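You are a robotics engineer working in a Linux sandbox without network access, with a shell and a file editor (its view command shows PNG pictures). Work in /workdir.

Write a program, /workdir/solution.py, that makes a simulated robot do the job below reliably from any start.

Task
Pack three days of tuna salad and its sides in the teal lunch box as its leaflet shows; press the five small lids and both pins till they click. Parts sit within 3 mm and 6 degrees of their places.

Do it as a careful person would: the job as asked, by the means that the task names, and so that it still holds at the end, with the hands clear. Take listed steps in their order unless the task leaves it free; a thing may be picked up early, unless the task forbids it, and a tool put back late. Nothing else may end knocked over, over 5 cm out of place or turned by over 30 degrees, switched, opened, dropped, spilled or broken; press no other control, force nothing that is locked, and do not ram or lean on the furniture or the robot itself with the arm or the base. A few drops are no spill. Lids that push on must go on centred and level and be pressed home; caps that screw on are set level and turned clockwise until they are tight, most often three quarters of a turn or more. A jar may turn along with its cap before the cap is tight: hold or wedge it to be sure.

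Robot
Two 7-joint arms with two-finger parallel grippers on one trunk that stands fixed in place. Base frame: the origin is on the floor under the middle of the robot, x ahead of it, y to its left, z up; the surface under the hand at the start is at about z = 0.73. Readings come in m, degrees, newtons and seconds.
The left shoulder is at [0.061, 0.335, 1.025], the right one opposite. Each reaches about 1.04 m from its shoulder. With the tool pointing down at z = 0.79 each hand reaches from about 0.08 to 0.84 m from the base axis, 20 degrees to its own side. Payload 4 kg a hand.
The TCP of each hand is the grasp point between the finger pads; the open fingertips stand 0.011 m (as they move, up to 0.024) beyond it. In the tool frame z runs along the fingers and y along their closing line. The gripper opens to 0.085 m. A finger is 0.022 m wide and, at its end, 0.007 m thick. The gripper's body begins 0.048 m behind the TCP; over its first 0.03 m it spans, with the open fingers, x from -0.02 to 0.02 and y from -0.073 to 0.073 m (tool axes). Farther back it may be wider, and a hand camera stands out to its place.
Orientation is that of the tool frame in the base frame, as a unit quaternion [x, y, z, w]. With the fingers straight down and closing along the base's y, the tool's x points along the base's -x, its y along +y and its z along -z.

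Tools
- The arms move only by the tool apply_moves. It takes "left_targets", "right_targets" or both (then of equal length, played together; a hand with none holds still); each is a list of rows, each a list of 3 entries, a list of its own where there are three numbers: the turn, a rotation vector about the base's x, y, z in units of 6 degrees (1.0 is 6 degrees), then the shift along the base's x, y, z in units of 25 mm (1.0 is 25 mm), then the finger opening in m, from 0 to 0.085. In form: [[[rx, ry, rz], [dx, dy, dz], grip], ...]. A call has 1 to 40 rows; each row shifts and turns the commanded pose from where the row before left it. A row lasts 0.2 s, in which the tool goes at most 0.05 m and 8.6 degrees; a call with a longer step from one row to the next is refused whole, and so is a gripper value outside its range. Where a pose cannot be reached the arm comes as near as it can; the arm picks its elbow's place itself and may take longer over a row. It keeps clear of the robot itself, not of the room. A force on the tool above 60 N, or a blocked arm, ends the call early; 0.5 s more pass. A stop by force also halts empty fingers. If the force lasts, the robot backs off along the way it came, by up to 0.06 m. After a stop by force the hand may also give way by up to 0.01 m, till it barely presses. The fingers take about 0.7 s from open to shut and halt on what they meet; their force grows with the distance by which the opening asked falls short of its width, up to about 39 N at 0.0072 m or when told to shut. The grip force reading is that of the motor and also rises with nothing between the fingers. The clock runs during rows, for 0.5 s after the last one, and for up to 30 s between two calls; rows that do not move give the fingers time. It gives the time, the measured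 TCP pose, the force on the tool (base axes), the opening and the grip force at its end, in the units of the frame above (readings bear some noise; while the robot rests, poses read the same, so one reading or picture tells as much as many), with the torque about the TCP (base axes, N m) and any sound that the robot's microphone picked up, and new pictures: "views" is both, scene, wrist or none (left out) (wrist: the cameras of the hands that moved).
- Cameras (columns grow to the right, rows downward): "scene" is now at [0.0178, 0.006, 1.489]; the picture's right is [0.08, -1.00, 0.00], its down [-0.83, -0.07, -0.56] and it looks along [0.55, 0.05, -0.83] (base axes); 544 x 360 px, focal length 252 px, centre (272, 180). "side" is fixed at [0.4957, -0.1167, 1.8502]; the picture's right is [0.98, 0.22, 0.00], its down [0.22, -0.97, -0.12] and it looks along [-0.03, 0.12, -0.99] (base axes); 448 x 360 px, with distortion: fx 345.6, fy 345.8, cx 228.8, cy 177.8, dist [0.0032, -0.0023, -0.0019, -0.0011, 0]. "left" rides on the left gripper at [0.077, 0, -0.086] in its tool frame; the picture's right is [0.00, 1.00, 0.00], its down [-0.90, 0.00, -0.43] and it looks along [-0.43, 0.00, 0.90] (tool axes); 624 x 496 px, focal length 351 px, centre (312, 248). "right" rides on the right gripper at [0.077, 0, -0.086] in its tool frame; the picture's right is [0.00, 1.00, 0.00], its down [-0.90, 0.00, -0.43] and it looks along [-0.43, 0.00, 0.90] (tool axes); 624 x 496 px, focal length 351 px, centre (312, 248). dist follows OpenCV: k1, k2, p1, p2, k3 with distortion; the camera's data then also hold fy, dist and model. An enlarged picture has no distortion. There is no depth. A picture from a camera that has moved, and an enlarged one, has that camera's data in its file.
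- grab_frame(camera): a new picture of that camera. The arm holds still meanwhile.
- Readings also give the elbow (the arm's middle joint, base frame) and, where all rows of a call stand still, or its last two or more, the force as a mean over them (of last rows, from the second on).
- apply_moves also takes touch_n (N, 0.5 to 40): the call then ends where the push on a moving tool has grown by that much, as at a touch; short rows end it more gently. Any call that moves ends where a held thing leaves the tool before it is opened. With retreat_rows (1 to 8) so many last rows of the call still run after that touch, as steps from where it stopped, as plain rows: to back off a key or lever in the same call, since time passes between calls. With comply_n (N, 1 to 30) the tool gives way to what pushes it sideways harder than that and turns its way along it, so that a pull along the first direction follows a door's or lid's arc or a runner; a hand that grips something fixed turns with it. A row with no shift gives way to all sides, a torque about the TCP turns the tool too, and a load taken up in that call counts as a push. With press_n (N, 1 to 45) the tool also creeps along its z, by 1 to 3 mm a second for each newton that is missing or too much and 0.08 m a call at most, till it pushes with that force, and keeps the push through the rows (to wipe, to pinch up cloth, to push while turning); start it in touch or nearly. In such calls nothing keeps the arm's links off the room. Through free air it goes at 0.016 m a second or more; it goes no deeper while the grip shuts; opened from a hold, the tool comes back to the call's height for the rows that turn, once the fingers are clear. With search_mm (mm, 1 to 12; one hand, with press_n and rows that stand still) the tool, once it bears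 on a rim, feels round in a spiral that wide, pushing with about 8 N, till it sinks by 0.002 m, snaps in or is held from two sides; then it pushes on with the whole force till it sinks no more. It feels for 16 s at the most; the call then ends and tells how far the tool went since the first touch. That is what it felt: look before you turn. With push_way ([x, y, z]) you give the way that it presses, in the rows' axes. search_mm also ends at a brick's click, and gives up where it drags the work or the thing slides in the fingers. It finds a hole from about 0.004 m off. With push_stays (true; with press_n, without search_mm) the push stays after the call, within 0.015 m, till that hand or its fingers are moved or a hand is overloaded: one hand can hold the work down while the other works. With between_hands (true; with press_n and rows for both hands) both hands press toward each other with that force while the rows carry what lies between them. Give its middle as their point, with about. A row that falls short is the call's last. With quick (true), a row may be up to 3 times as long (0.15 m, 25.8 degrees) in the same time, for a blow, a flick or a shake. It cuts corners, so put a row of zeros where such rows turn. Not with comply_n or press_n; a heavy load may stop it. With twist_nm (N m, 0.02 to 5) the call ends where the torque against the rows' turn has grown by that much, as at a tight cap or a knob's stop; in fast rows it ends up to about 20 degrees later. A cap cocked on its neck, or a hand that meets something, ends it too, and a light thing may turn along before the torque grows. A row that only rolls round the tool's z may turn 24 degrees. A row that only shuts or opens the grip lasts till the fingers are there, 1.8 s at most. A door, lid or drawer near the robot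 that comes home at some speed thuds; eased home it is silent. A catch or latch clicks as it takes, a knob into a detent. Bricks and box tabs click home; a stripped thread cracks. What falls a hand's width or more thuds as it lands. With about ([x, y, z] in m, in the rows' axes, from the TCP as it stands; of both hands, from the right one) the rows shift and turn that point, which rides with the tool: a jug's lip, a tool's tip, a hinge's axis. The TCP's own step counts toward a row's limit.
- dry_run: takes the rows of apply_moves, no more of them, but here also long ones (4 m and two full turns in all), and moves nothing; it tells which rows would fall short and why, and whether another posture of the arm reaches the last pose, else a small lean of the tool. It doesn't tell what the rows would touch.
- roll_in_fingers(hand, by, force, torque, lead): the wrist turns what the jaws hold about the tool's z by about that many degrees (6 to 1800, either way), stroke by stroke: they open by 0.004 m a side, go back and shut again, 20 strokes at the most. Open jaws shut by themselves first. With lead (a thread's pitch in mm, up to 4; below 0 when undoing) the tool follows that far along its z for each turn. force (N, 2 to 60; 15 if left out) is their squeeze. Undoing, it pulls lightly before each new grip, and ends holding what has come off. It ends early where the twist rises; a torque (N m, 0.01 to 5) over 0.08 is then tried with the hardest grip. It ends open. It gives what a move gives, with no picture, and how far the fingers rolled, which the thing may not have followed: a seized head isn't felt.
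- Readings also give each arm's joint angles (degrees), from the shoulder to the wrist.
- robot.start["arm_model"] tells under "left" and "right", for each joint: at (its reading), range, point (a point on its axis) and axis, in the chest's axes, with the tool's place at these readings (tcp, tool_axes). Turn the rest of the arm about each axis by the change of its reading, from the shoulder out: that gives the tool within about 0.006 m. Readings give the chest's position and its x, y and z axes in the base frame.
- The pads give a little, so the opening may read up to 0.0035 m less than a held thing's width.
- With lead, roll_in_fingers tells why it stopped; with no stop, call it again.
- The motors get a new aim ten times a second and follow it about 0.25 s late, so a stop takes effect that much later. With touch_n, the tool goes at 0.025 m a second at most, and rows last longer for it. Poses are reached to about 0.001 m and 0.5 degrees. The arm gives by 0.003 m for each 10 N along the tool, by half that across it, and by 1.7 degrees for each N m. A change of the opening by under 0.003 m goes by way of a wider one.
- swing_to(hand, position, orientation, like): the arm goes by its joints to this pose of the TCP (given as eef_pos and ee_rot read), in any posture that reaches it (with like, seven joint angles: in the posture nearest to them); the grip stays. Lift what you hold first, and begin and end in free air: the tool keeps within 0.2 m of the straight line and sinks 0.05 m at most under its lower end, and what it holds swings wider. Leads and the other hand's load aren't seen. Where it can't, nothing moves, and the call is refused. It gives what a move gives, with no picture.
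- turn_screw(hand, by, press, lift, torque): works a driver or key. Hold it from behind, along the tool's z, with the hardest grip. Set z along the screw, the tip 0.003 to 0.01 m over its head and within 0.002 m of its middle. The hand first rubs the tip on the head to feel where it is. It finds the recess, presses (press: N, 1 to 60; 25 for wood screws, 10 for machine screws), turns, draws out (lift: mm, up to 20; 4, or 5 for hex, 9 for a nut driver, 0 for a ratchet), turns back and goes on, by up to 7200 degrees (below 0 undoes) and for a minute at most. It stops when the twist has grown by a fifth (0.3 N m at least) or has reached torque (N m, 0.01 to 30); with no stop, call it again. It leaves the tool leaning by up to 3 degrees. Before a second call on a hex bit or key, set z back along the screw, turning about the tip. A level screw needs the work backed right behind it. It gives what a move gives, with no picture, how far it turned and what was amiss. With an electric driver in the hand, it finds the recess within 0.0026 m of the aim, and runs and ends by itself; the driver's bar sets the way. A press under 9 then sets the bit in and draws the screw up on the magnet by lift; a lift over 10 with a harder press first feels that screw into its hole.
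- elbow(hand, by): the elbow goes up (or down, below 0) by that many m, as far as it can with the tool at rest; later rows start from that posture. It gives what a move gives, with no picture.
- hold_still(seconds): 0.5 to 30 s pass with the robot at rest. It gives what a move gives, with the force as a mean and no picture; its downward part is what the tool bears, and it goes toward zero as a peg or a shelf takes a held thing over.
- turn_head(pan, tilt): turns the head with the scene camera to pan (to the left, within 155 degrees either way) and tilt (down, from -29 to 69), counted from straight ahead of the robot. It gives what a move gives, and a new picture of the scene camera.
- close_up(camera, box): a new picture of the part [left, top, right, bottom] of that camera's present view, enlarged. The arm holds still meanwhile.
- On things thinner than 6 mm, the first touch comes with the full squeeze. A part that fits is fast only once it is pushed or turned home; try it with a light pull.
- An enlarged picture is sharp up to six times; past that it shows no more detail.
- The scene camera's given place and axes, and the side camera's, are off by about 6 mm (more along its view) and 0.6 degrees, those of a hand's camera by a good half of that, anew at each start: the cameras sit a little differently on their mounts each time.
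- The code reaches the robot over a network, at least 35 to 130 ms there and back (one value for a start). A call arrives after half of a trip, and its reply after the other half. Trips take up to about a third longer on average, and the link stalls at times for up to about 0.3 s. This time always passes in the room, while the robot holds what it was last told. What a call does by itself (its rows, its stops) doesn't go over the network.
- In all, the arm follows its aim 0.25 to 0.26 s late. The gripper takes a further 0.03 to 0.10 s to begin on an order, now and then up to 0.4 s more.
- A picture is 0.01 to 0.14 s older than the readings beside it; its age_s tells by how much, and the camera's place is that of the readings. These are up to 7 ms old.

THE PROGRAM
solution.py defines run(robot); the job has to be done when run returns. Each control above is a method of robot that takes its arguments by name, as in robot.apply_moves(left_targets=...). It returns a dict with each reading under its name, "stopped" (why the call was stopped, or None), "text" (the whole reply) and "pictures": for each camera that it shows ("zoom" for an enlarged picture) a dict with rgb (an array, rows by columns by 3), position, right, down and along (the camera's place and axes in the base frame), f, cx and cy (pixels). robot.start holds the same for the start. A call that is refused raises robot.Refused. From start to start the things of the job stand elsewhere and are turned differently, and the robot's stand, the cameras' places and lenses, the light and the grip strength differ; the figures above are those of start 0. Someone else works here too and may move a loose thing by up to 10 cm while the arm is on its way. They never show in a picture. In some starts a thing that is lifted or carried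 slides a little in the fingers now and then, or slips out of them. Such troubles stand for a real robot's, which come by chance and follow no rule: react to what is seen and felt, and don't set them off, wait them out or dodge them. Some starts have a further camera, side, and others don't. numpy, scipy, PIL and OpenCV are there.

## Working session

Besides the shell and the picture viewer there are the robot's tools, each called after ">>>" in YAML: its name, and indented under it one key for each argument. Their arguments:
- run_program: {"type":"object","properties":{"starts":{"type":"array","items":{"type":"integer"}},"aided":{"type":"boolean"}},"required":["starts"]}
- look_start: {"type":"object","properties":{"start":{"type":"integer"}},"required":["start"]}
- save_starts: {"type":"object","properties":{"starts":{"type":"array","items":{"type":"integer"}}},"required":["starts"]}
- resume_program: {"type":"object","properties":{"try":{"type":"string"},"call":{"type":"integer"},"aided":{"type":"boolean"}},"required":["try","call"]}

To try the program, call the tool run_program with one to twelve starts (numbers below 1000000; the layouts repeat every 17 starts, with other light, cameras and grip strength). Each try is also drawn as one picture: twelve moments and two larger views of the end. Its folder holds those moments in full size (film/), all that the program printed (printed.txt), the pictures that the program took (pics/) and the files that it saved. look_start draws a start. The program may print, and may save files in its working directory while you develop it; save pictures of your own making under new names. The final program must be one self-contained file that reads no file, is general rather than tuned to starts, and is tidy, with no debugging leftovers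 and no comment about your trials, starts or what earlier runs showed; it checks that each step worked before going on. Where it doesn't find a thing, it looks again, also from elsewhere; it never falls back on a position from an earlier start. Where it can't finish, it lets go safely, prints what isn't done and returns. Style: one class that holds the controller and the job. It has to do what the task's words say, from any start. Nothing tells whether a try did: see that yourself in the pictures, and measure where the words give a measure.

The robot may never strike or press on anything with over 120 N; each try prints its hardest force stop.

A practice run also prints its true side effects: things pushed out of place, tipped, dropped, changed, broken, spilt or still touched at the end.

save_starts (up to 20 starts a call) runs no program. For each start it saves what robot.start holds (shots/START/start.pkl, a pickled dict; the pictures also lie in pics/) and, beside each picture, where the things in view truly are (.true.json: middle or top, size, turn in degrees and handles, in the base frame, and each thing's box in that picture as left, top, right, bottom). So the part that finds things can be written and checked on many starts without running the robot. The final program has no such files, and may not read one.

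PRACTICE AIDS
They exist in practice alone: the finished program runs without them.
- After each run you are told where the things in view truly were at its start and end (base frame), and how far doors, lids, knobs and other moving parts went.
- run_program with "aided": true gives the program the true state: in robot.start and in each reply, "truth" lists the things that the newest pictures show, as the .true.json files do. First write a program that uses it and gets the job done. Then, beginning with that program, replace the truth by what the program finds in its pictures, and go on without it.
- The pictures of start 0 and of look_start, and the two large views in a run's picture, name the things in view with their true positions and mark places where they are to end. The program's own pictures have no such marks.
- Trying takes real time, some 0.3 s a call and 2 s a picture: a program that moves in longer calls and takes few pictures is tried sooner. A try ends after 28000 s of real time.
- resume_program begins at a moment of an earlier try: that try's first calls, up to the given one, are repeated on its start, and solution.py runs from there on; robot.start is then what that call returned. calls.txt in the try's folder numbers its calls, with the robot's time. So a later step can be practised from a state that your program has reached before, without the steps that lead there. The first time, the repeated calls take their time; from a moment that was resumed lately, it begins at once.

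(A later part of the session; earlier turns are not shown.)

```bash
cd /workdir; ls; ls dev runs | head -150; wc -l dev/p*.py; cat dev/p1_shapes.py
```

```text
bak
dev
pics
runs
shots
solution.py
start0
dev:
an
base.py
build_views.py
cache.py
cal.pkl
cal.py
cal2.pkl
collect.py
data.py
debug.py
drops.py
drops_summary.py
e1.py
fit.py
lg
mk.sh
mont.py
motion.py
p1_shapes.py
p2_vision.py
p3_job.py
s_tmp.py
show.py
st
sub.py
t1.py
t10.py
t11.py
t12.py
t13.py
t14.py
t15.py
t16.py
t17.py
t18.py
t19.py
t2.py
t20.py
t21.py
t22.py
t23.py
t24.py
t25.py
t26.py
t27.py
t28.py
t29.py
t3.py
t30.py
t31.py
t32.py
t33.py
t34.py
t4.py
t5.py
t6.py
t7.py
t8.py
t9.py
tt.py
vis.py
x_servo.py

runs:
002_start0
003_start0
004_start0
005_start0
006_start0
007_start0
008_start0
009_start0
010_start0
011_start0
012_start0
013_start4
013_start8
014_start1
014_start10
014_start13
014_start15
014_start2
014_start4
014_start5
014_start6
014_start8
014_start9
015_start2
016_start17
016_start18
016_start19
016_start21
016_start22
016_start23
016_start25
016_start27
017_start1
017_start2
017_start4
018_start0
018_start1
018_start13
018_start2
018_start4
018_start8
018_start9
019_start10
019_start11
019_start12
019_start13
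019_start14
019_start15
019_start16
019_start3
019_start5
019_start6
019_start7
019_start8
020_start10
020_start12
020_start34
020_start35
020_start36
020_start37
020_start38
020_start40
020_start41
020_start43
020_start5
020_start8
021_start10
021_start12
021_start5
022_start34
022_start35
022_start36
022_start37
022_start38
022_start40
022_start41
022_start43
022_start8
023_start35
023_start36
023_start44
023_start45
023_start46
023_start47
023_start48
  441 dev/p1_shapes.py
  305 dev/p2_vision.py
  627 dev/p3_job.py
 1373 total
"""Packs the tuna salad lunch box, step by step as its leaflet shows.

The hand cameras survey the table and are calibrated on the way. Each part is found by its colours, measured by
fitting its outline, and looked at again before it is gripped, while it is held and after it is put down.
Poses are 4 x 4 matrices in metres; the parts' own measures are given in millimetres.
"""
from itertools import combinations, islice, product
from types import SimpleNamespace

import cv2
import numpy as np
from numpy.linalg import inv, norm
from scipy.linalg import eigvalsh
from scipy.optimize import least_squares
from scipy.spatial import KDTree
from scipy.spatial.transform import Rotation

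MM = 0.001
UP = np.array([0.0, 0.0, 1.0])


# ---------------------------------------------------------------------------------------------------- geometry

def turn(axis, degrees):
    return Rotation.from_euler(axis, degrees, degrees=True).as_matrix()


def frame(place=(0, 0, 0), axes=np.eye(3)):
    pose = np.eye(4)
    pose[:3, :3], pose[:3, 3] = axes, place
    return pose


def nudge(six):
    return frame(six[:3], Rotation.from_rotvec(six[3:]).as_matrix())


def carry(pose, points):
    return points @ pose[:3, :3].T + pose[:3, 3]


def raised(pose, by):
    return frame(UP * by) @ pose


def apart(one, other):
    """The distance and the angle in degrees between two poses."""
    return norm(one[:3, 3] - other[:3, 3]), np.degrees(Rotation.from_matrix(one[:3, :3] @ other[:3, :3].T).magnitude())


def angle_between(one, other):
    return np.degrees(np.arctan2(norm(np.cross(one, other)), np.dot(one, other)))


def tilt(pose):
    return angle_between(pose[:3, 2], UP)


def block(xs, ys, zs):
    """The corners of a block."""
    return np.array([[x, y, z] for x in xs for y in ys for z in zs]) * MM


def outline(z, half_x, half_y=None, radius=0.2, at=(0, 0)):
    """The corners of a level rectangle with rounded corners, or of a circle if only one half size is given."""
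    if half_y is None:
        half_y = radius = half_x
    angle = np.radians(np.arange(3.75, 360, 7.5))
    ring = np.column_stack([np.cos(angle), np.sin(angle)])
    flat = np.sign(ring) * (np.array([half_x, half_y]) - radius) + ring * radius + at
    return np.column_stack([flat, np.full(len(flat), z)]) * MM


def evenly(corners, count):
    """Evenly spaced points around a closed polygon, and the side on which each lies."""
    loop = np.vstack([corners, corners[:1]])
    along = np.r_[0, np.cumsum(norm(np.diff(loop, axis=0), axis=1))]
    at = (np.arange(count(along[-1])) + 0.5) * along[-1] / count(along[-1])
    return np.column_stack([np.interp(at, along, column) for column in loop.T]), np.searchsorted(along, at) - 1


def dots(*measures, **more):
    """Points every 2.5 mm around an outline."""
    return evenly(outline(*measures, **more), lambda length: int(length / 0.0025) + 4)[0]


def slab(bottom, top, half_x, half_y, edge):
    """The corners of a block with rounded edges, or of such a cylinder if half_y is None."""
    levels = [(bottom, edge), (bottom + 0.3 * edge, 0.3 * edge), (bottom + edge, 0),
              (top - edge, 0), (top - 0.3 * edge, 0.3 * edge), (top, edge)]
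    return np.vstack([outline(z, half_x - inset, half_y and half_y - inset, edge - inset + 0.05)
                      for z, inset in levels])


# ------------------------------------------------------------------------------------------------------- parts

# Bounds of hue, saturation, brightness and grain, in pictures balanced on the grey strips of the fingers.
COLOURS = {
    "teal": ((172, 0.20, 0.10, 0), (195, 1, 2, 9)),
    "dark teal": ((172, 0.20, 0.05, 0), (197, 1, 0.5, 9)),
    "mint": ((115, 0.10, 0.30, 0), (160, 0.45, 2, 9)),
    "blue": ((196, 0.25, 0.35, 0), (222, 1, 2, 9)),
    "white": ((0, 0, 0.75, 0), (360, 0.16, 2, 9)),
    "grey": ((0, 0, 0.35, 0), (360, 0.16, 2, 9)),
    "black": ((0, 0, 0, 0), (360, 0.3, 0.42, 9)),
    "wood": ((26, 0.28, 0.25, 0), (39, 0.62, 1.1, 9)),
    "cracker": ((28, 0.30, 0.50, 0), (56, 0.9, 2, 9)),
    "orange": ((15, 0.35, 0.65, 0), (29, 1, 2, 9)),
    "red": ((-14, 0.25, 0.45, 0), (10, 1, 2, 9)),
    "tuna": ((5, 0.15, 0.40, 0.35), (50, 0.45, 2, 9)),
    "beige": ((22, 0.08, 0.60, 0), (62, 0.23, 2, 9)),
    "mustard": ((38, 0.18, 0.55, 0), (62, 1, 2, 9)),
    "mayonnaise": ((0, 0, 0.75, 0), (360, 0.29, 2, 9)),
    "celery": ((68, 0.17, 0.35, 0), (100, 0.8, 2, 9)),
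    "onion": ((-55, 0.12, 0.30, 0), (-20, 0.8, 2, 9)),
}
# How the colour differs inside an edge from outside it; with None any difference counts.
BLUER, LIGHTER, DARKER = (0, 0, 1), (0.33, 0.33, 0.33), (-0.33, -0.33, -0.33)


def kind(size, edges, marks, width, depth, count=1, hollow=False, clicks=False, heart=0, stands=True, fallen=False,
         grip_places=((0, 0),), pitches=(0, 10, 20, 33, 45, -10, -20)):
    """A kind of part. Its frame stands in the middle of its underside, with y along its length.

    size: half sizes and height, with None for the second half size of a round part. edges: convex pieces whose
    silhouettes show. marks: (colour, weight, points) that tell it from other things. It is gripped across x, where
    it is `width` thick, with the fingertips `depth` under its top. A part that can roll on its side has a `heart`:
    the height on its axis at which its colour then shows. A `fallen` one has to be turned over.
    """
    half_x, half_y, height = size
    body = [dots(z, half_x, half_y) for z in (0, height / 2, height)]
    if not hollow:
        body += [dots(height, half_x * share, half_y and half_y * share) for share in (0.3, 0.65)]
    radius = np.hypot(half_x, half_y or 0) * MM
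    return SimpleNamespace(
        edges=edges, marks=marks, body=np.vstack(body), count=count, clicks=clicks, stands=stands, hollow=hollow,
        round=half_y is None, radius=radius, large=radius > 0.1, height=height * MM, heart=heart * MM,
        width=width * MM, depth=depth * MM, grip_places=grip_places, pitches=pitches, fallen=fallen)


def variant(record, **changes):
    return SimpleNamespace(**{**vars(record), **changes})


def cup(colour, rim, base, height, filling, level, depth, count=1):
    shell = np.vstack([outline(height, rim), outline(height - 6.5, rim), outline(0, base)])
    content = np.vstack([outline(level, filling), outline(1, base - 0.9)])
    marks = [(colour, 0.5, np.vstack([dots(z, filling * share) for share in (0.2, 0.45, 0.7)]))
             for z in (level, level - 12)]
    return kind((rim, None, height), [(shell, BLUER), (outline(level, filling), None), (content, None)],
                marks + [(colour, -1, dots(level, rim + 8))],
                width=2 * rim, depth=depth, count=count, heart=0.45 * height)


def small_lid(colour, rim, window, count):
    ring, pane = dots(9, (rim + window) / 2), dots(9, window - 5)
    marks = [(colour, 0.5, ring), (colour, -0.4, dots(9, rim + 6)), (colour, -0.4, pane),
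             ("grey", 0.5, pane), ("grey", -0.5, ring)]
    return kind((rim, None, 10), [(slab(0, 10, rim, None, 1.2), None), (outline(8.8, window), None)], marks,
                width=2 * rim, depth=8, count=count, clicks=True)


def ears(z, hole):
    return [(outline(z, radius, at=(0, y)), None) for y in (-EAR, EAR) for radius in (10.6, hole)]


def tray(colour, height, hole, rings, ring, inside):
    edges = [(outline(height, 70.1, 100.0), None), (outline(height, 68.1, 98.0), None), *ears(height, hole)]
    edges += [(outline(10.3, ring, at=at), None) for at in rings]
    marks = [(colour, 0.5, dots(height, 68, 98)), (colour, -0.5, dots(height, 80, 110)), *inside]
    shape = kind((70, 100, height), edges, marks, width=2.7, depth=25, hollow=True, grip_places=[(69, 0), (-69, 0)])
    shape.body = np.vstack([shape.body, dots(height, 68, 98), *[dots(height, 10.6, at=(0, y)) for y in (-EAR, EAR)]])
    return shape


def box_lid():
    edges = [(slab(0, 9.5, 73.8, 103.9, 0.3), None), (slab(14, 32, 6.9, 39.4, 1.3), None), *ears(13.5, 6.3)]
    marks = [("teal", 0.5, dots(12, 68, 98)), ("mint", 0.5, dots(31, 3, 35)), ("teal", -0.5, dots(12, 82, 112))]
    shape = kind((74, 104, 13), edges, marks, width=14.2, depth=15)
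    shape.body, shape.height = np.vstack([shape.body, dots(32.5, 7, 39)]), 32.5 * MM
    return shape


def pin():
    head = np.vstack([outline(60.8, 7.85), outline(73.1, 7.85), outline(75, 5.5)])
    edges = [(head, DARKER), (outline(75, 5.5), LIGHTER), (slab(0, 58, 3.5, None, 1), None)]
    marks = [("black", 1, np.vstack([dots(68, 2), dots(68, 4.5)])), ("black", -1, dots(68, 17)),
             ("black", -0.5, dots(35, 7))]
    shape = kind((8, None, 75), edges, marks, width=15.9, depth=13, count=2, clicks=True, heart=68, stands=False)
    shape.body = np.vstack([dots(60, 8), dots(75, 8), dots(75, 4), *[dots(z, 3.5) for z in range(0, 60, 10)]])
    return shape


def ice_pack(width, height, **grip):
    marks = [("blue", 1, dots(height - 1.5, width / 2 - 5, 69)), ("blue", -1, dots(height - 1.5, width / 2 + 9, 85))]
    return kind((width / 2, 75, height), [(slab(0, height, width / 2, 74.7, 4.2), (-0.5, 0, 0.5))], marks, width, **grip)


def crackers(width, height, **grip):
    ends = np.vstack([dots(height, 10, 10, at=(0, y)) for y in (-33, 33)])
    edges = [(slab(0, height, width / 2 - 0.2, 49.7, 0.3), None), (outline(height, width / 2 + 0.2, 16), BLUER)]
    marks = [("white", 0.5, dots(height, 10, 10)), ("white", -0.5, dots(height, width / 2 + 10, 26)),
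             ("cracker", 0.5, ends), ("white", -0.5, ends)]
    return kind((width / 2, 50, height), edges, marks, width, **grip)


def divider(width, height, **grip):
    half = width / 2
    edges = [(outline(height, half, 66.6), BLUER), (slab(0, height, half, 66.6, 0.1), None),
             *[(block([0.6 - half, half - 0.6], [end * 66.5, end * 66.6], [height]), BLUER) for end in (-1, 1)]]
    marks = [("white", 1, dots(height, 0.75 * half - 0.8, 64)), ("white", -1, dots(height, half + 8.5, 72))]
    return kind((half, 66.6, height), edges, marks, width, count=2, stands=False, **grip)


def upended(shape, width):
    """A round part that stands on its head."""
    flip = frame(UP * shape.height, turn("y", 180))
    edges = [(carry(flip, points), contrast) for points, contrast in shape.edges]
    return variant(shape, edges=edges, width=width * MM, heart=0, clicks=False, fallen=True)


EAR = 109.1
TUB_RINGS = [(-23.8, y) for y in (62.9, 0, -62.9)]
# The pots are looked for in this order, since the colours of the last two take in pale shades of the others.
POT_RINGS = {"onion": (-31, -66), "celery": (31, -66), "mayonnaise": (31, 66), "mustard": (-31, 66)}
KINDS = {
    "box": tray("teal", 57.3, 5.1, TUB_RINGS, 26.2,
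                [("dark teal", 0.5, dots(20, 35, 60)), ("mint", -1, dots(30, 3, 30))]),
    "tier": tray("mint", 46.5, 6.2, POT_RINGS.values(), 16.8, [("mint", 0.5, dots(20, 35, 60))]),
    "box lid": box_lid(),
    "ice pack": ice_pack(24, 43.5, depth=18, grip_places=[(0, y) for y in (0, 35, -35, 55, -55)]),
    "crackers": crackers(31.8, 37, depth=10, grip_places=[(0, y) for y in (0, 25, -25, 40, -40)]),
    "divider": divider(3, 38.5, depth=14, grip_places=[(0, y) for y in (0, 25, -25)]),
    "pin": pin(),
    "orange lid": small_lid("orange", 29.5, 23.4, count=3),
    "red lid": small_lid("red", 20.6, 14.5, count=2),
    "tub": cup("tuna", 26.9, 23.3, 41, 25.2, 33.3, 17, count=3),
    **{name: cup(name, 17.8, 14.3, 34.5, 15.9, 27.3, 14) for name in POT_RINGS},
}
# What else parts may be like after a fall: long ones on their sides, round ones upended, a tub with its tuna hidden.
ON_ITS_SIDE = dict(grip_places=[(0, y) for y in (20, -20, 42, -42)], pitches=(0,), fallen=True)
PALE_TUB = variant(KINDS["tub"], marks=[("beige", 1, np.vstack([dots(24, 5), dots(24, 14)])), ("beige", -1, dots(24, 38))])
UPSET = {
    "ice pack": [ice_pack(43.5, 24, depth=11, **ON_ITS_SIDE)],
    "crackers": [crackers(37, 31.8, depth=14, **ON_ITS_SIDE)],
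    "divider": [divider(38.5, 3, depth=2.4, **ON_ITS_SIDE)],
    "tub": [PALE_TUB, upended(PALE_TUB, 50)],
    **{name: [upended(KINDS[name], width)]
       for name, width in {"orange lid": 59, "red lid": 41.2, **dict.fromkeys(POT_RINGS, 32)}.items()},
}


def step(name, on, place, entry, yaw=0, push=0):
    """A step of the leaflet: a part goes to this place on another.

    Its last `entry` mm are a close fit, and it may be pressed home with `push` newtons.
    """
    seat = frame(np.multiply(place, MM), turn("z", yaw))
    return SimpleNamespace(name=name, on=on, seat=seat, entry=entry * MM, push=push)


STEPS = [
    step("ice pack", "box", (37.5, 0, 5), 9),
    *[step("tub", "box", (*ring, 5), 6) for ring in TUB_RINGS],
    *[step("orange lid", "tub", (0, 0, 35), 7, push=16) for _ in TUB_RINGS],
    step("tier", "box", (0, 0, 52), 7, push=10),
    *[step(name, "tier", (*POT_RINGS[name], 6), 5) for name in ("mustard", "mayonnaise")],
    *[step("red lid", name, (0, 0, 28.5), 7, push=16) for name in ("mustard", "mayonnaise")],
    *[step(name, "tier", (*POT_RINGS[name], 6), 5) for name in ("onion", "celery")],
    *[step("divider", "tier", (0, y, 6), 41, yaw=90, push=10) for y in (33, -33)],
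    step("crackers", "tier", (0, 0, 6), 5, yaw=90),
    step("box lid", "tier", (0, 0, 41), 7, push=10),
    *[step("pin", "box", (0, y, 44), 63, push=22) for y in (EAR, -EAR)],
]


def inside(thing, points, margin):
    """Which of the points lie in the block around a thing."""
    local = carry(inv(thing.pose), points)
    return np.all((local > thing.shape.body.min(axis=0) - margin) & (local < thing.shape.body.max(axis=0) + margin), -1)


def solid(thing):
    return carry(thing.pose, thing.shape.body)


def middle_of(thing):
    return carry(thing.pose, UP * thing.shape.height / 2)


def upper_middle(shape, pose):
    return frame(carry(pose, UP * 0.75 * shape.height))


def levelled(shape, pose, floors):
    """The pose stood upright, and on one of the floors, as far as it is within the error of measuring."""
    underside = shape.body[shape.body[:, 2] == 0] @ pose[2, :3]
    if tilt(pose) > 6 or shape.stands and np.ptp(underside) > 0.004:
        return pose
    axes = turn("z", np.degrees(np.arctan2(pose[1, 0], pose[0, 0])))
    pose = upper_middle(shape, pose) @ frame(-UP * 0.75 * shape.height, axes)
    drop = min((floor - pose[2, 3] for floor in floors), key=abs, default=0)
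    return raised(pose, drop) if shape.stands and abs(drop) < 0.0025 else pose


def facing_like(goal, pose):
    """The goal or, since every part looks the same from both ends, its half turn: whichever is nearer to the pose."""
    return goal if goal[:2, 0] @ pose[:2, 0] > 0 else goal @ frame(axes=turn("z", 180))


def misfit(shape, pose, goal):
    """How far a part is from a goal: the distance of its middle, and its angle apart from its own symmetry."""
    distance = norm(carry(pose, UP * shape.height / 2) - carry(goal, UP * shape.height / 2))
    if shape.round:
        return distance, angle_between(pose[:3, 2], goal[:3, 2])
    return distance, apart(pose, facing_like(goal, pose))[1]


# ------------------------------------------------------------------------------------------------------- robot

HANDS = ("left", "right")
SHOULDERS = {"left": np.array([0.061, 0.335, 1.025]), "right": np.array([0.061, -0.335, 1.025])}
UPPER_ARM, FOREARM, WRIST, REACH = 0.42, 0.314, 0.31, 0.715
WIDEST = 0.085
FLAT = np.diag([1.0, -1.0, -1.0])
MOUNT = frame((0.077, 0, -0.086), turn("y", -25.47) @ turn("z", 90))
FLOORS = (0.730, 0.742)
# The middle and the half sizes of the area that is searched.
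TABLE = (0.56, 0.12), (0.36, 0.66)
# Places, headings and pitches from which the right hand surveys its half of the table; the left hand mirrors them.
SURVEY = [(0.55, -0.45, -90, 0), (0.35, -0.35, -90, 15), (0.65, -0.30, 0, 15), (0.65, -0.05, 0, 15),
          (0.50, -0.30, 45, 0), (0.50, -0.25, 45, 30), (0.35, -0.10, 90, 15), (0.55, -0.05, 90, 30)]
MIDLINE, SURVEY_HEIGHT = 0.075, 1.02
MEETING = (0.45, 0.0, 0.96)


def tool_axes(heading, pitch=0.0):
    """Fingers down, the camera on the side that `heading` points to; pitch leans the fingertips that way."""
    return turn("z", heading) @ turn("y", -pitch) @ FLAT


def heading_and_lean(axes):
    x, y, z, w = Rotation.from_matrix(axes @ FLAT).as_quat()
    heading = (np.degrees(2 * np.arctan2(z, w)) + 180) % 360 - 180
    return heading, Rotation.from_matrix(turn("z", -heading) @ axes @ FLAT).as_rotvec()


def way(here, heading, goal, pace):
    """Poses along the straight line to the goal; the heading turns from the given one without passing 180 degrees."""
    lean, (goal_heading, goal_lean) = heading_and_lean(here[:3, :3])[1], heading_and_lean(goal[:3, :3])
    shift, swing = (goal - here)[:3, 3], np.hypot(goal_heading - heading, np.degrees(norm(goal_lean - lean)))
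    return [frame(here[:3, 3] + share * shift, turn("z", heading + share * (goal_heading - heading))
                  @ Rotation.from_rotvec(lean + share * (goal_lean - lean)).as_matrix() @ FLAT)
            for share in np.linspace(0, 1, int(max(norm(shift) / pace, swing / 8)) + 2)]


def meeting(hand, facing):
    """Where a tool stands to pass a part over: square to the other one, or facing it with the fingers crossed."""
    roll = np.sign(SHOULDERS[hand][1]) * (-90 if facing else -45)
    return frame(MEETING, turn("x", roll) @ FLAT @ turn("z", 45 * facing))


def fingertip(opening):
    """How far the fingertips stand beyond the TCP."""
    return np.sqrt(0.05715 ** 2 - (0.0376 - (WIDEST - opening) / 2) ** 2) - 0.0322


def pad_edges(opening):
    """The grey strips and dark faces of the two pads, in the tool frame."""
    pieces, half = [], opening / MM / 2
    for side in (-1, 1):
        face = [side * half, side * (half + 1.7)]
        pieces.append((block([10.8], [face[1], side * (half + 6.9)], [-26, 8.8]), LIGHTER))
        pieces.append((np.vstack([block([-10.8, 10.8], face, [-26, 7.3]), block([-9.7, 9.7], face, [9.9]),
                                  block([-7.1, 7.1], face, [11])]), DARKER))
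    return pieces


def hand_pieces(opening):
    """Convex pieces that cover what the hand's camera sees of the gripper, in the tool frame."""
    half, tip = opening / MM / 2, fingertip(opening) / MM
    pieces = [block([-20, 20], [-40, 40], [-51, -80])]
    for side in (-1, 1):
        pieces.append(block([-12, 12], side * np.array([half, half + 8]), [tip + 1, tip - 38]))
        pieces.append(block([-9, 9], side * np.array([half, half + 15]), [tip - 6, tip - 45]))
        pieces.append(np.vstack([block([-15, 15], side * np.array([half + 3, half + 20]), [tip - 36]),
                                 block([-20, 20], side * np.array([min(half + 0.5, 0.93 * half + 0.5), half + 36]), [tip - 50]),
                                 block([-20, 20], side * np.array([15, 73]), [-65])]))
    return pieces


def hand_blocks(width, opening):
    """The gripper as it closes from `opening` to `width`: from x, to x, from y, to y (mirrored) and front z, in mm."""
    inner, half, tip = width / MM / 2, opening / MM / 2, fingertip(width) / MM
    return [(-11, 11, inner, half + 7, tip), (-8, 8, inner, half + 13.5, tip - 6.5),
            (-18, 18, inner, half + 33, tip - 40), (-20, 20, -73, 73, -48), (-40, 40, -45, 45, -72),
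            (-55, 102, -45, 45, -85)]


def clearance(tool, blocks, points):
    """The least gap between the points and a gripper that comes in along its z.

    A gap ahead of the fingers counts threefold, since touch guards that direction.
    """
    x, y, z = carry(inv(tool), points).T / MM
    return MM * min(np.max([x0 - x, x - x1, y0 - abs(y), abs(y) - y1, 3 * (z - front)], axis=0).min(initial=99)
                    for x0, x1, y0, y1, front in blocks)


def grips_on(shape, lying):
    """The tool's poses in a part's frame; a lying part also takes slanted grips that can stand it up."""
    grips, slants = [], (60, 84, 105, 120, -33, -45, -84, -105, -120) * lying
    for pitch in shape.pitches + slants:
        spare = shape.clicks * 0.0055 * np.sin(np.radians(min(abs(pitch), abs(84 - abs(pitch)))))
        for heading, (x, y) in product((90,) if shape.round else (90, -90), shape.grip_places):
            axes, place = tool_axes(heading, pitch), np.array([x * MM, y * MM, shape.height - shape.depth / 2])
            grips.append(frame(place - axes[:, 2] * (fingertip(shape.width) - shape.depth / 2 + spare), axes))
    return grips


def within_reach(hand, tool):
    """The pose, drawn level toward the shoulder as far as the arm's length needs."""
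    line = tool[:3, 3] - WRIST * tool[:3, 2] - SHOULDERS[hand]
    excess = max(0.0, 1 - np.sqrt(REACH ** 2 - line[2] ** 2) / norm(line[:2]))
    return frame(-excess * line * (1, 1, 0)) @ tool


def strain(hand, tool):
    """How awkward a tool pose is for an arm with its elbow up: 0 is easy, and at about 1 its joints run out."""
    line = tool[:3, 3] - WRIST * tool[:3, 2] - SHOULDERS[hand]
    span = norm(line)
    if not 0.28 < span < 0.727:
        return 2.0
    heading, bearing = heading_and_lean(tool[:3, :3])[0], np.degrees(np.arctan2(line[1], line[0]))
    line, above = line / span, UP - line * line[2] / span ** 2
    ahead = (span ** 2 + FOREARM ** 2 - UPPER_ARM ** 2) / (2 * span)
    forearm = line * ahead - above / norm(above) * np.sqrt(FOREARM ** 2 - ahead ** 2)
    bend = angle_between(forearm, tool[:3, 2])
    roll = angle_between(forearm - tool[:3, 2] * (forearm @ tool[:3, 2]), tool[:3, 0])
    return max(0.0, (span - 0.685) / 0.04, (roll - 70) / 65, (35 - bend) / 20, (bend - 95) / 15,
               (abs(heading) - 140) / 25, (abs(heading - bearing) - 130) / 25)
```

```bash
cd /workdir; cat dev/p3_job.py | head -420
```

```text
# --------------------------------------------------------------------------------------------------------- job

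TOUCH, DRAG = 4, 10
PAUSE = [[0, 0, 0], [0, 0, 0]]
TRIES = 12
# Sideways offsets in mm at which a part feels for its seat, one after the other.
FEELS = [(0, 0), (0, 0), (1.2, 0), (-1.2, 0), (0, 1.2), (0, -1.2), (2, 2), (-2, -2), (2, -2), (-2, 2)]


class LunchPacker:
    """Works with one arm at a time while the other is parked. A RuntimeError stands for a setback."""

    def __init__(self, robot):
        self.robot, self.state, self.hand = robot, dict(robot.start), HANDS[0]
        self.opening, self.load = dict.fromkeys(HANDS, WIDEST), dict.fromkeys(HANDS)
        self.drifts = {hand: [] for hand in HANDS}
        self.mounts, self.gains = dict.fromkeys(HANDS, np.eye(4)), dict.fromkeys(HANDS, np.float32(1))
        self.things = [SimpleNamespace(name=name, number=number, shape=shape, pose=None, known=False, clicked=False,
                                       covered=False, misses=0) for name, shape in KINDS.items() for number in range(shape.count)]
        self.stack, self.floors, self.shunned = self.things[:1], FLOORS, []
        self.grid = grid_over(*TABLE)
        self.board, self.clutter = None, np.zeros((0, 3))

    # ---- moving

    def tool(self):
        axes = Rotation.from_quat(self.state[self.hand + "_ee_rot"]).as_matrix()
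        return frame(self.state[self.hand + "_eef_pos"], axes)

    def width(self):
        return self.state[self.hand + "_width"]

    def play(self, rows, **guard):
        """Runs rows of turn and shift; tells whether a touch ended them."""
        hand, thing = self.hand, self.load[self.hand]
        for first in range(0, len(rows), 40):
            targets = [[*row, self.opening[hand]] for row in rows[first:first + 40]]
            reply = self.robot.apply_moves(**{hand + "_targets": targets}, **guard)
            self.state.update(reply)
            if reply["stopped"]:
                break
        if thing:
            thing.pose = self.tool() @ thing.hold
            thing.clicked |= any(sound in str(reply.get("heard")) for sound in ("snap", "click"))
            if self.width() < thing.shape.width - (0.004 if thing.shape.width > 0.01 else 0.0017):
                self.load[hand], thing.known = None, False
                raise RuntimeError(f"the {thing.name} slipped out of the fingers")
        if reply["stopped"] and not guard:
            raise RuntimeError(reply["stopped"])
        return bool(reply["stopped"])

    def heading(self):
        """The tool's heading, counted on beyond a half turn the way that the wrist is wound."""
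        heading = heading_and_lean(self.tool()[:3, :3])[0]
        wrist = self.state[self.hand + "_joint angles"][6] * self.state["arm_model"][self.hand]["axis"][6][2]
        return heading if abs(heading) < 150 else heading % 360 - 360 * (wrist < 0)

    def move(self, *goals, start=None, pace=0.045, still=0, **guard):
        """Goes from the measured pose through the goals in straight lines."""
        here, heading, rows = self.tool() if start is None else start, self.heading(), []
        for goal in goals:
            poses = way(here, heading, goal, pace)
            rows += [[(Rotation.from_matrix(after[:3, :3] @ before[:3, :3].T).as_rotvec(degrees=True) / 6).tolist(),
                      ((after - before)[:3, 3] / 0.025).tolist()] for before, after in zip(poses, poses[1:])] + [PAUSE]
            here, heading = goal, heading_and_lean(goal[:3, :3])[0]
        return self.play(rows[:-1] + [PAUSE] * still, **guard)

    def route(self, goal):
        """The way to the goal: up as far as the things in between need, across, and down."""
        here, thing = self.tool(), self.load[self.hand]
        blocks = hand_blocks(self.width(), max(self.width(), self.opening[self.hand]))
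        riding = [block(np.linspace(x0, x1, 9), np.linspace(-y, y, 9), [front]) for x0, x1, _, y, front in blocks]
        riding += [carry(thing.hold, thing.shape.body[::3])] if thing else []
        level = min(SURVEY_HEIGHT, passing_height(self.grid, np.vstack([self.bodies(thing), self.clutter]),
                                                  way(here, self.heading(), goal, 0.01), np.vstack(riding)))

        def climb(pose):
            rise = level - pose[2, 3]
            top = within_reach(self.hand, raised(pose, rise))
            if rise < 0.003:
                return []
            straight = apart(top, raised(pose, rise))[0] < 0.001
            return [top] if straight else [within_reach(self.hand, raised(pose, min(rise, 0.05))), top]

        return climb(here) + climb(goal)[::-1] + [goal]

    def travel(self, goal):
        for _ in range(2):
            self.move(*self.route(goal), still=2)
            if np.all(np.less(apart(self.tool(), goal), (0.012, 5))):
                return
        self.fail(goal, f"the {self.hand} arm falls short")

    def creep(self, goals, pace):
        """Goes slowly through the goals, guarded by touch; tells whether it touched something.

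        From the second goal on it makes up only half of the error that it reads, as the rest is the joints' play.
        """
        start = self.tool()
        for goal in goals:
            if self.move(goal, start=start, pace=pace, touch_n=TOUCH):
                return True
            start = (goal + self.tool()) / 2
        return False

    def grip(self, opening):
        self.opening[self.hand] = opening
        self.play([PAUSE] * 2)

    def park(self):
        side = np.sign(SHOULDERS[self.hand][1])
        self.travel(frame((0.35, side * 0.55, 1.0), tool_axes(side * 30)))

    def use(self, hand):
        if hand != self.hand:
            self.park()
            self.hand = hand

    def fail(self, tool, why):
        """Gives up a try; later plans avoid this pose of the tool."""
        self.shunned.append((self.hand, tool))
        raise RuntimeError(why)

    # ---- looking

    def look(self):
        picture = self.robot.grab_frame(camera=self.hand)["pictures"][self.hand]
        axes = Rotation.from_matrix(np.column_stack([picture[axis] for axis in ("right", "down", "along")]))
        felt = self.tool() @ MOUNT
        self.drifts[self.hand].append(np.r_[felt[:3, 3] - picture["position"],
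                                            (Rotation.from_matrix(felt[:3, :3]) * axes.inv()).as_rotvec()])
        return self.develop(SimpleNamespace(
            hand=self.hand, rgb=np.ascontiguousarray(picture["rgb"], np.uint8), f=picture["f"], opening=self.width(),
            centre=np.array([picture["cx"], picture["cy"]]) - 0.5, place=np.array(picture["position"]), axes=axes))

    def develop(self, view):
        """Places a picture by the calibration and the arm's readings, balances it and masks the gripper."""
        drift = np.mean(self.drifts[view.hand][-8:], axis=0)
        view.tool = frame(view.place + drift[:3], (Rotation.from_rotvec(drift[3:]) * view.axes).as_matrix()) @ inv(MOUNT)
        view.pose, view.image = view.tool @ MOUNT @ self.mounts[view.hand], balanced(view.rgb, self.gains[view.hand])
        view.clear, view.maps = np.ones(view.rgb.shape[:2], np.uint8), {}
        return blot_out(view, [carry(view.tool, piece) for piece in hand_pieces(view.opening)])

    def survey(self, hands, shift=(0, 0)):
        views = []
        for hand in hands:
            self.use(hand)
            self.opening[hand], own = WIDEST, []
            for x, y, heading, pitch in SURVEY:
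                if hand == "left":
                    y, heading = 2 * MIDLINE - y, -heading
                self.travel(frame((x + shift[0], y + shift[1], SURVEY_HEIGHT), tool_axes(heading, pitch)))
                own.append(self.look())
            views += [self.develop(view) for view in own]
        return views

    def sightings(self, views, shape, area, floors, wanted):
        """Where a form of a part is seen in the area, each with a worth that exceeds 1 where there is little doubt."""
        upset, found = floors is not FLOORS, []
        sunk = {floor + shape.radius - shape.marks[0][2][0, 2] for floor in floors if shape.heart and upset}
        for rough in islice(colour_peaks(views, shape, area, {*floors, *sunk}), shape.count + 6):
            count = len(showing(views, upper_middle(shape, rough)[:3, 3]))
            if sum(seen.worth > 1 for seen in found) < wanted and count > 1 and self.is_vacant(shape, rough):
                pose, sure = measure(views, shape, rough, floors, upset)
                like = likeness(views, shape, pose)
                if sure > 0.4 and like > 0.25 and sure + like > 0.8:
                    found.append(SimpleNamespace(shape=shape, pose=pose, sure=sure,
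                                                 worth=(sure + like) * count / (count + 1)))
        return found

    def identify(self, views, reach=1.0):
        """Finds the things whose places aren't known. One that was lost may have fallen, also on other things."""
        for name, shape in KINDS.items():
            wanted = [thing for thing in self.things if thing.name == name and not thing.known]
            if not wanted:
                continue
            if wanted[0].pose is None:
                found = self.sightings(views, shape, TABLE, FLOORS, len(wanted))
            else:
                area = (wanted[0].pose[:3, 3], reach) if reach < 0.5 else TABLE
                floors = tuple(np.arange(self.floors[0], solid(self.top())[:, 2].max() + 0.007, 0.012))
                found = [sighting for form in (shape, *UPSET.get(name, []))
                         for sighting in self.sightings(views, form, area, floors, len(wanted))]
            for place in [middle_of(seen) for seen in sorted(found, key=lambda seen: -seen.worth)]:
                best = max((seen for seen in found if norm(middle_of(seen) - place) < 0.02), key=lambda seen: seen.sure)
                if wanted and self.is_vacant(best.shape, best.pose):
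                    wanted[-1].shape = best.shape
                    self.record(wanted.pop(), best.pose)

    def is_vacant(self, shape, pose):
        middle = carry(pose, UP * shape.height / 2)
        return not any(inside(thing, middle, 0.002) for thing in self.things if thing.known and not thing.shape.large)

    def record(self, thing, pose):
        """Notes where a thing is; whatever is packed goes along with the lunch box."""
        pose = levelled(thing.shape, pose, self.floors)
        if thing is self.top() and thing.pose is not None:
            shift = pose @ inv(thing.pose)
            for packed in self.stack:
                packed.pose = shift @ packed.pose
        thing.pose, thing.known = pose, True

    def top(self):
        """The uppermost of box, tier and box lid that is packed."""
        return [thing for thing in self.stack if thing.shape.large][-1]

    def map_table(self):
        """Calibrates the cameras, finds the parts, and maps the board and whatever else stands around."""
        views = self.survey(HANDS)
        self.mounts, self.gains = calibrate(views)
        views = [self.develop(view) for view in views]
        self.identify(views)
        self.find_lost()
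        board = self.top().pose[2, 3]
        table, board = self.floors = board - (FLOORS[1] - FLOORS[0]), board
        self.board = cv2.morphologyEx(np.uint8(colour_layer(views, "wood", self.grid, board) > 0.4),
                                      cv2.MORPH_OPEN, np.ones((5, 5)))
        points = relief(views, self.grid, np.r_[table - 0.003:0.85:0.003, 0.85:1.0:0.006])
        points = points[points[:, 2] > board + 0.005]
        for thing in self.things:
            points = points[~inside(thing, np.minimum(points, (1, 1, solid(thing)[:, 2].max())), 0.01)]
            around = carry(thing.pose, thing.shape.body + np.sign(thing.shape.body) * 0.006)
            paint(self.board, self.grid, around, int(thing.shape.stands and abs(thing.pose[2, 3] - board) < 0.001))
        company = KDTree(points).query_ball_point(points, 0.025, return_length=True)
        self.clutter = points[(points[:, 2] < board + 0.04) | (company > 50)]

    def find_lost(self):
        """Looks for things whose places aren't known: first with the nearer hand, then from elsewhere with both."""
        free = [hand for hand in HANDS if not self.load[hand]]
        for shift in ((0, 0), (0.04, 0.06), (-0.06, -0.06), None):
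            lost = [thing for thing in self.things if not thing.known]
            if not lost:
                return
            if shift is None:
                raise LookupError("can't find the " + ", the ".join(thing.name for thing in lost))
            near = {HANDS[int(thing.pose[1, 3] < MIDLINE)] for thing in lost if thing.pose is not None}
            hands = [hand for hand in free if hand in near and not any(shift)] or free
            self.identify(self.survey(hands, shift), reach=1.0 if any(shift) else 0.28)

    def refit(self, thing, views):
        """Measures a thing where it is believed to be; gives how far off that was, or None if it isn't there."""
        others = [other for other in self.things if other is not thing and other.known and (
            any(other is load for load in self.load.values())
            or thing.shape.hollow and not other.shape.large and inside(thing, other.pose[:3, 3], 0))]
        views = [blot_out(view, map(solid, others)) for view in views]
        lean = 0.3 if thing.shape.large else 1.5
        pose, sure = best_fit(views, thing.shape, [thing.pose], (1, 1, 0.4, lean, lean, 0.7), (0.31, 0.25, 0.25))
        moved = best_fit(views, thing.shape, [thing.pose], (3, 3, 2, lean, lean, 2))
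        if moved[1] > sure + 0.05:
            pose, sure = moved
        if sure < 0.45 or not (thing.shape.round or thing in self.stack) and likeness(views, thing.shape, pose) < 0.1:
            return None
        off = misfit(thing.shape, pose, thing.pose)[0]
        self.record(thing, pose)
        return off

    def confirm(self, thing, views):
        """Makes sure that a thing is at rest where it is believed to be."""
        for _ in range(3):
            off = self.refit(thing, views)
            if off is not None and off < 0.0025:
                return
            if off is None:
                break
            views = [self.look()]
        thing.known = False
        raise RuntimeError(f"the {thing.name} isn't where it was")

    def inspect(self, *things):
        """Confirms things that lie together, from two sides."""
        place = carry(things[0].pose, UP * things[0].shape.height) + (-0.04, 0, 0.09)
        tools = [frame(place + (0, 0.03 * side, 0), tool_axes(50 * side, 10)) for side in (1, -1)]
        self.use(min(HANDS, key=lambda hand: max(strain(hand, tool) for tool in tools) + 0.5 * (hand != self.hand)))
        self.opening[self.hand], views = WIDEST, []
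        for tool in tools:
            self.travel(within_reach(self.hand, tool))
            views.append(self.look())
        for thing in things:
            self.confirm(thing, views)

    def check_hold(self, thing, view):
        """Measures how a thing sits in the fingers; gives how far and by what angle it has slid."""
        before, pads = view.tool @ thing.hold, view.tool @ frame((0, 0, fingertip(view.opening) - 0.003))

        def fit(sag, pitch, spread, doubt):
            guess = pads @ frame(axes=turn("y", pitch)) @ inv(pads) @ raised(before, -sag * MM)
            pose, sure = fit_edges([view], thing.shape.edges, guess, spread, view.tool)
            return pose, sure - doubt - 0.002 * (abs(sag) + abs(pitch))

        fits = [fit(sag, 0, (0.7, 0.3, 2 if sag else 1, 0.7, 0.7, 0.5), 0) for sag in (0, 5, 10, -5)]
        fits += [fit(sag, 0, (2, 0.3, 2, 1, 3, 0.5), 0.04) for sag in (0, 7)]
        if max(sure for _, sure in fits) < 0.55:
            fits += [fit(sag, pitch, (4, 1, 4, 5, 6, 2), 0.04) for sag in (0, 7) for pitch in range(-45, 46, 15)]
        pose, sure = max(fits, key=lambda fit: fit[1])
        thing.hold, thing.firm = inv(view.tool) @ pose, sure > 0.45
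        thing.pose = self.tool() @ thing.hold
        return misfit(thing.shape, pose, before)

    # ---- planning

    def bodies(self, but):
        return np.vstack([np.zeros((0, 3)), *(solid(thing) for thing in self.things if thing.known and thing is not but)])

    def holds(self, thing, pose, grips):
        """For each hand and grip, the price of holding the thing at this pose, and its best turn about its own axis."""
        shape, floor = thing.shape, carry(pose, thing.shape.body)[:, 2].min()
        around = grid_over(pose[:3, 3], 0.16, 0.008)
        hard = np.vstack([self.bodies(thing), cell_places(around, np.ones(around.size, bool), floor)])
        soft = np.vstack([self.clutter, cell_places(self.grid, self.board > 0, self.floors[1])[::3]])
        hard, soft = (points[(norm(points[:, :2] - pose[:2, 3], axis=1) < 0.13 + shape.radius)
                             & (points[:, 2] >= floor + spare)] for points, spare in ((hard, 0), (soft, 0.003)))
        blocks = hand_blocks(shape.width, shape.width + 0.006)
        prices, poses = np.full((len(HANDS), len(grips)), np.inf), {}
        for yaw in range(0, 360, 9 if shape.round else 360):
            turned = pose @ frame(axes=turn("z", yaw))
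            for index, grip in enumerate(grips):
                tool = turned @ grip
                lean = 180 - tilt(tool)
                if lean > 63 or abs(tool[2, 1]) > 0.5:
                    continue
                gap, soft_gap = clearance(tool, blocks, hard), clearance(tool, blocks, soft)
                price = (lean / 60 + (lean / 55) ** 4 + abs(tool[2, 1]) + 3 * max(0, 1 - gap / 0.006) ** 2
                         + 10 * (gap < 0) + 2 * min(2.5, max(0, 1 - soft_gap / 0.006) ** 2) + (grip[1, 3] / 0.05) ** 2)
                for row, hand in enumerate(HANDS):
                    effort = max(strain(hand, tool), strain(hand, tool @ frame((0, 0, -0.045))))
                    failures = sum(other == hand and np.all(np.less(apart(tool, failed), (0.06, 20)))
                                   for other, failed in self.shunned)
                    total = price + 0.3 * effort + 3 * effort ** 4 + 1.5 * failures
                    if effort < 1.2 and total < prices[row, index]:
                        prices[row, index], poses[row, index] = total, turned
        return SimpleNamespace(prices=prices, poses=poses)

    def free_places(self, thing):
        """Roomy places on the board, in reach of both arms, where the thing can be set down in between."""
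        free = self.board.copy()
        for other in self.things:
            if other is not thing:
                paint(free, self.grid, solid(other), 0)
        free[tuple(np.int32((self.clutter[:, :2] - self.grid.corner) / self.grid.cell).T)] = 0
        room = cv2.distanceTransform(free, cv2.DIST_L2, 5) * self.grid.cell - thing.shape.radius
        places, room = cell_places(self.grid, room > 0.006, self.floors[1]), room[room > 0.006]
        far = np.max([norm((places - shoulder)[:, :2], axis=1) for shoulder in SHOULDERS.values()], axis=0)
        chosen = []
        for place in places[np.argsort(np.maximum(far - 0.66, 0) / 3 - np.minimum(room, 0.03) + 0.01 * far)]:
            if len(chosen) < 4 and all(norm(place - other) > 0.05 for other in chosen):
                chosen.append(place)
        return chosen

    def plan(self, thing, goal):
        """The first leg of the cheapest way to the goal: straight there, or by way of a free place for a new grip."""
        shape, holder = thing.shape, next((hand for hand in HANDS if self.load[hand]), None)
        lying = bool(shape.heart and tilt(thing.pose) > 45)
        grips = grips_on(shape, lying) + ([inv(thing.hold)] if holder else [])
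        start = self.holds(thing, thing.pose, grips)
        end = self.holds(thing, thing.pose if shape.fallen else facing_like(goal, thing.pose), grips)
        if holder:
            start.prices[:] = np.inf
            start.prices[HANDS.index(holder), -1] = 0
            end.prices[:, -1] += 5 * (not thing.firm)
        ends = [(0, end)]

        def cheapest(node):
            return min(((rest + np.min(node.prices + other.prices), other) for rest, other in ends), key=lambda way: way[0])

        for legs in (1, 2):
            if cheapest(start)[0] < start.prices.min() + end.prices.min() + legs:
                break
            places = self.free_places(thing)
            if legs == 1:
                rests = [frame(place, turn("z", yaw)) for place in places if shape.stands
                         for yaw in range(0, 360, 360 if shape.round else 90)]
                rests += [thing.home] if holder and shape.large else []
            else:
                rests = [laid_down(shape, place, yaw) for place in places[:2] if lying for yaw in range(0, 360, 45)]
            nodes = [self.holds(thing, rest, grips) for rest in rests]
            ends += [(1 + cheapest(node)[0], node) for node in nodes]
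        price, node = cheapest(start)
        if not np.isfinite(price):
            return None
        choice = np.unravel_index(np.argmin(start.prices + node.prices), node.prices.shape)
        return SimpleNamespace(hand=HANDS[choice[0]], grip=grips[choice[1]], start=start.poses.get(choice),
                               end=node.poses[choice], final=node is end)

    # ---- handling

    def opening_at(self, thing, tool):
        """How wide the fingers open around a thing: by half of the room that is behind them, within bounds."""
        room = clearance(tool, hand_blocks(thing.shape.width, thing.shape.width), self.bodies(thing))
        return thing.shape.width + np.clip(room, 0.004, 0.009)

    def back_off(self, shape):
        self.move(within_reach(self.hand, self.tool() @ frame((0, 0, -shape.depth - 0.025))), still=2)

    def grasp(self, shape, tool):
        """Creeps in to the tool's pose and shuts the fingers; gives how far off they are, once they hold the part."""
        opening, deeper = self.opening[self.hand], 0.002 * (shape.height < 0.005)
        self.creep([tool @ frame((0, 0, z)) for z in (-shape.depth - 0.003, deeper)], pace=0.004)
        if (inv(tool) @ self.tool())[2, 3] > -0.003:
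            self.grip(0.0)
            if abs(self.width() - shape.width) < (0.003 if shape.width > 0.01 else 0.0015):
                return frame((inv(self.tool()) @ tool)[:3, 3] * (1, 0, 1))
            self.grip(opening)
        self.back_off(shape)
        return None

    def make_room(self, thing, tool):
        """If a taller neighbour leaves a finger no room, spreads the fingers over the thing to ease it aside."""
        shape, opening, around = thing.shape, self.opening[self.hand], self.bodies(thing)
        taller = around[around[:, 2] > solid(thing)[:, 2].max() + 0.004]
        if clearance(tool, hand_blocks(shape.width, opening), taller) < 0.001:
            self.grip(max(0.0, shape.width - 0.02))
            self.creep([tool @ frame((0, 0, -shape.depth - 0.003))], pace=0.004)
            self.grip(opening + 0.01)
            self.grip(opening)

    def drag(self, thing):
        """Draws a thing that leaves the fingers no room into the open, with their tips pressed on it."""
        body, middle = solid(thing), middle_of(thing)
```

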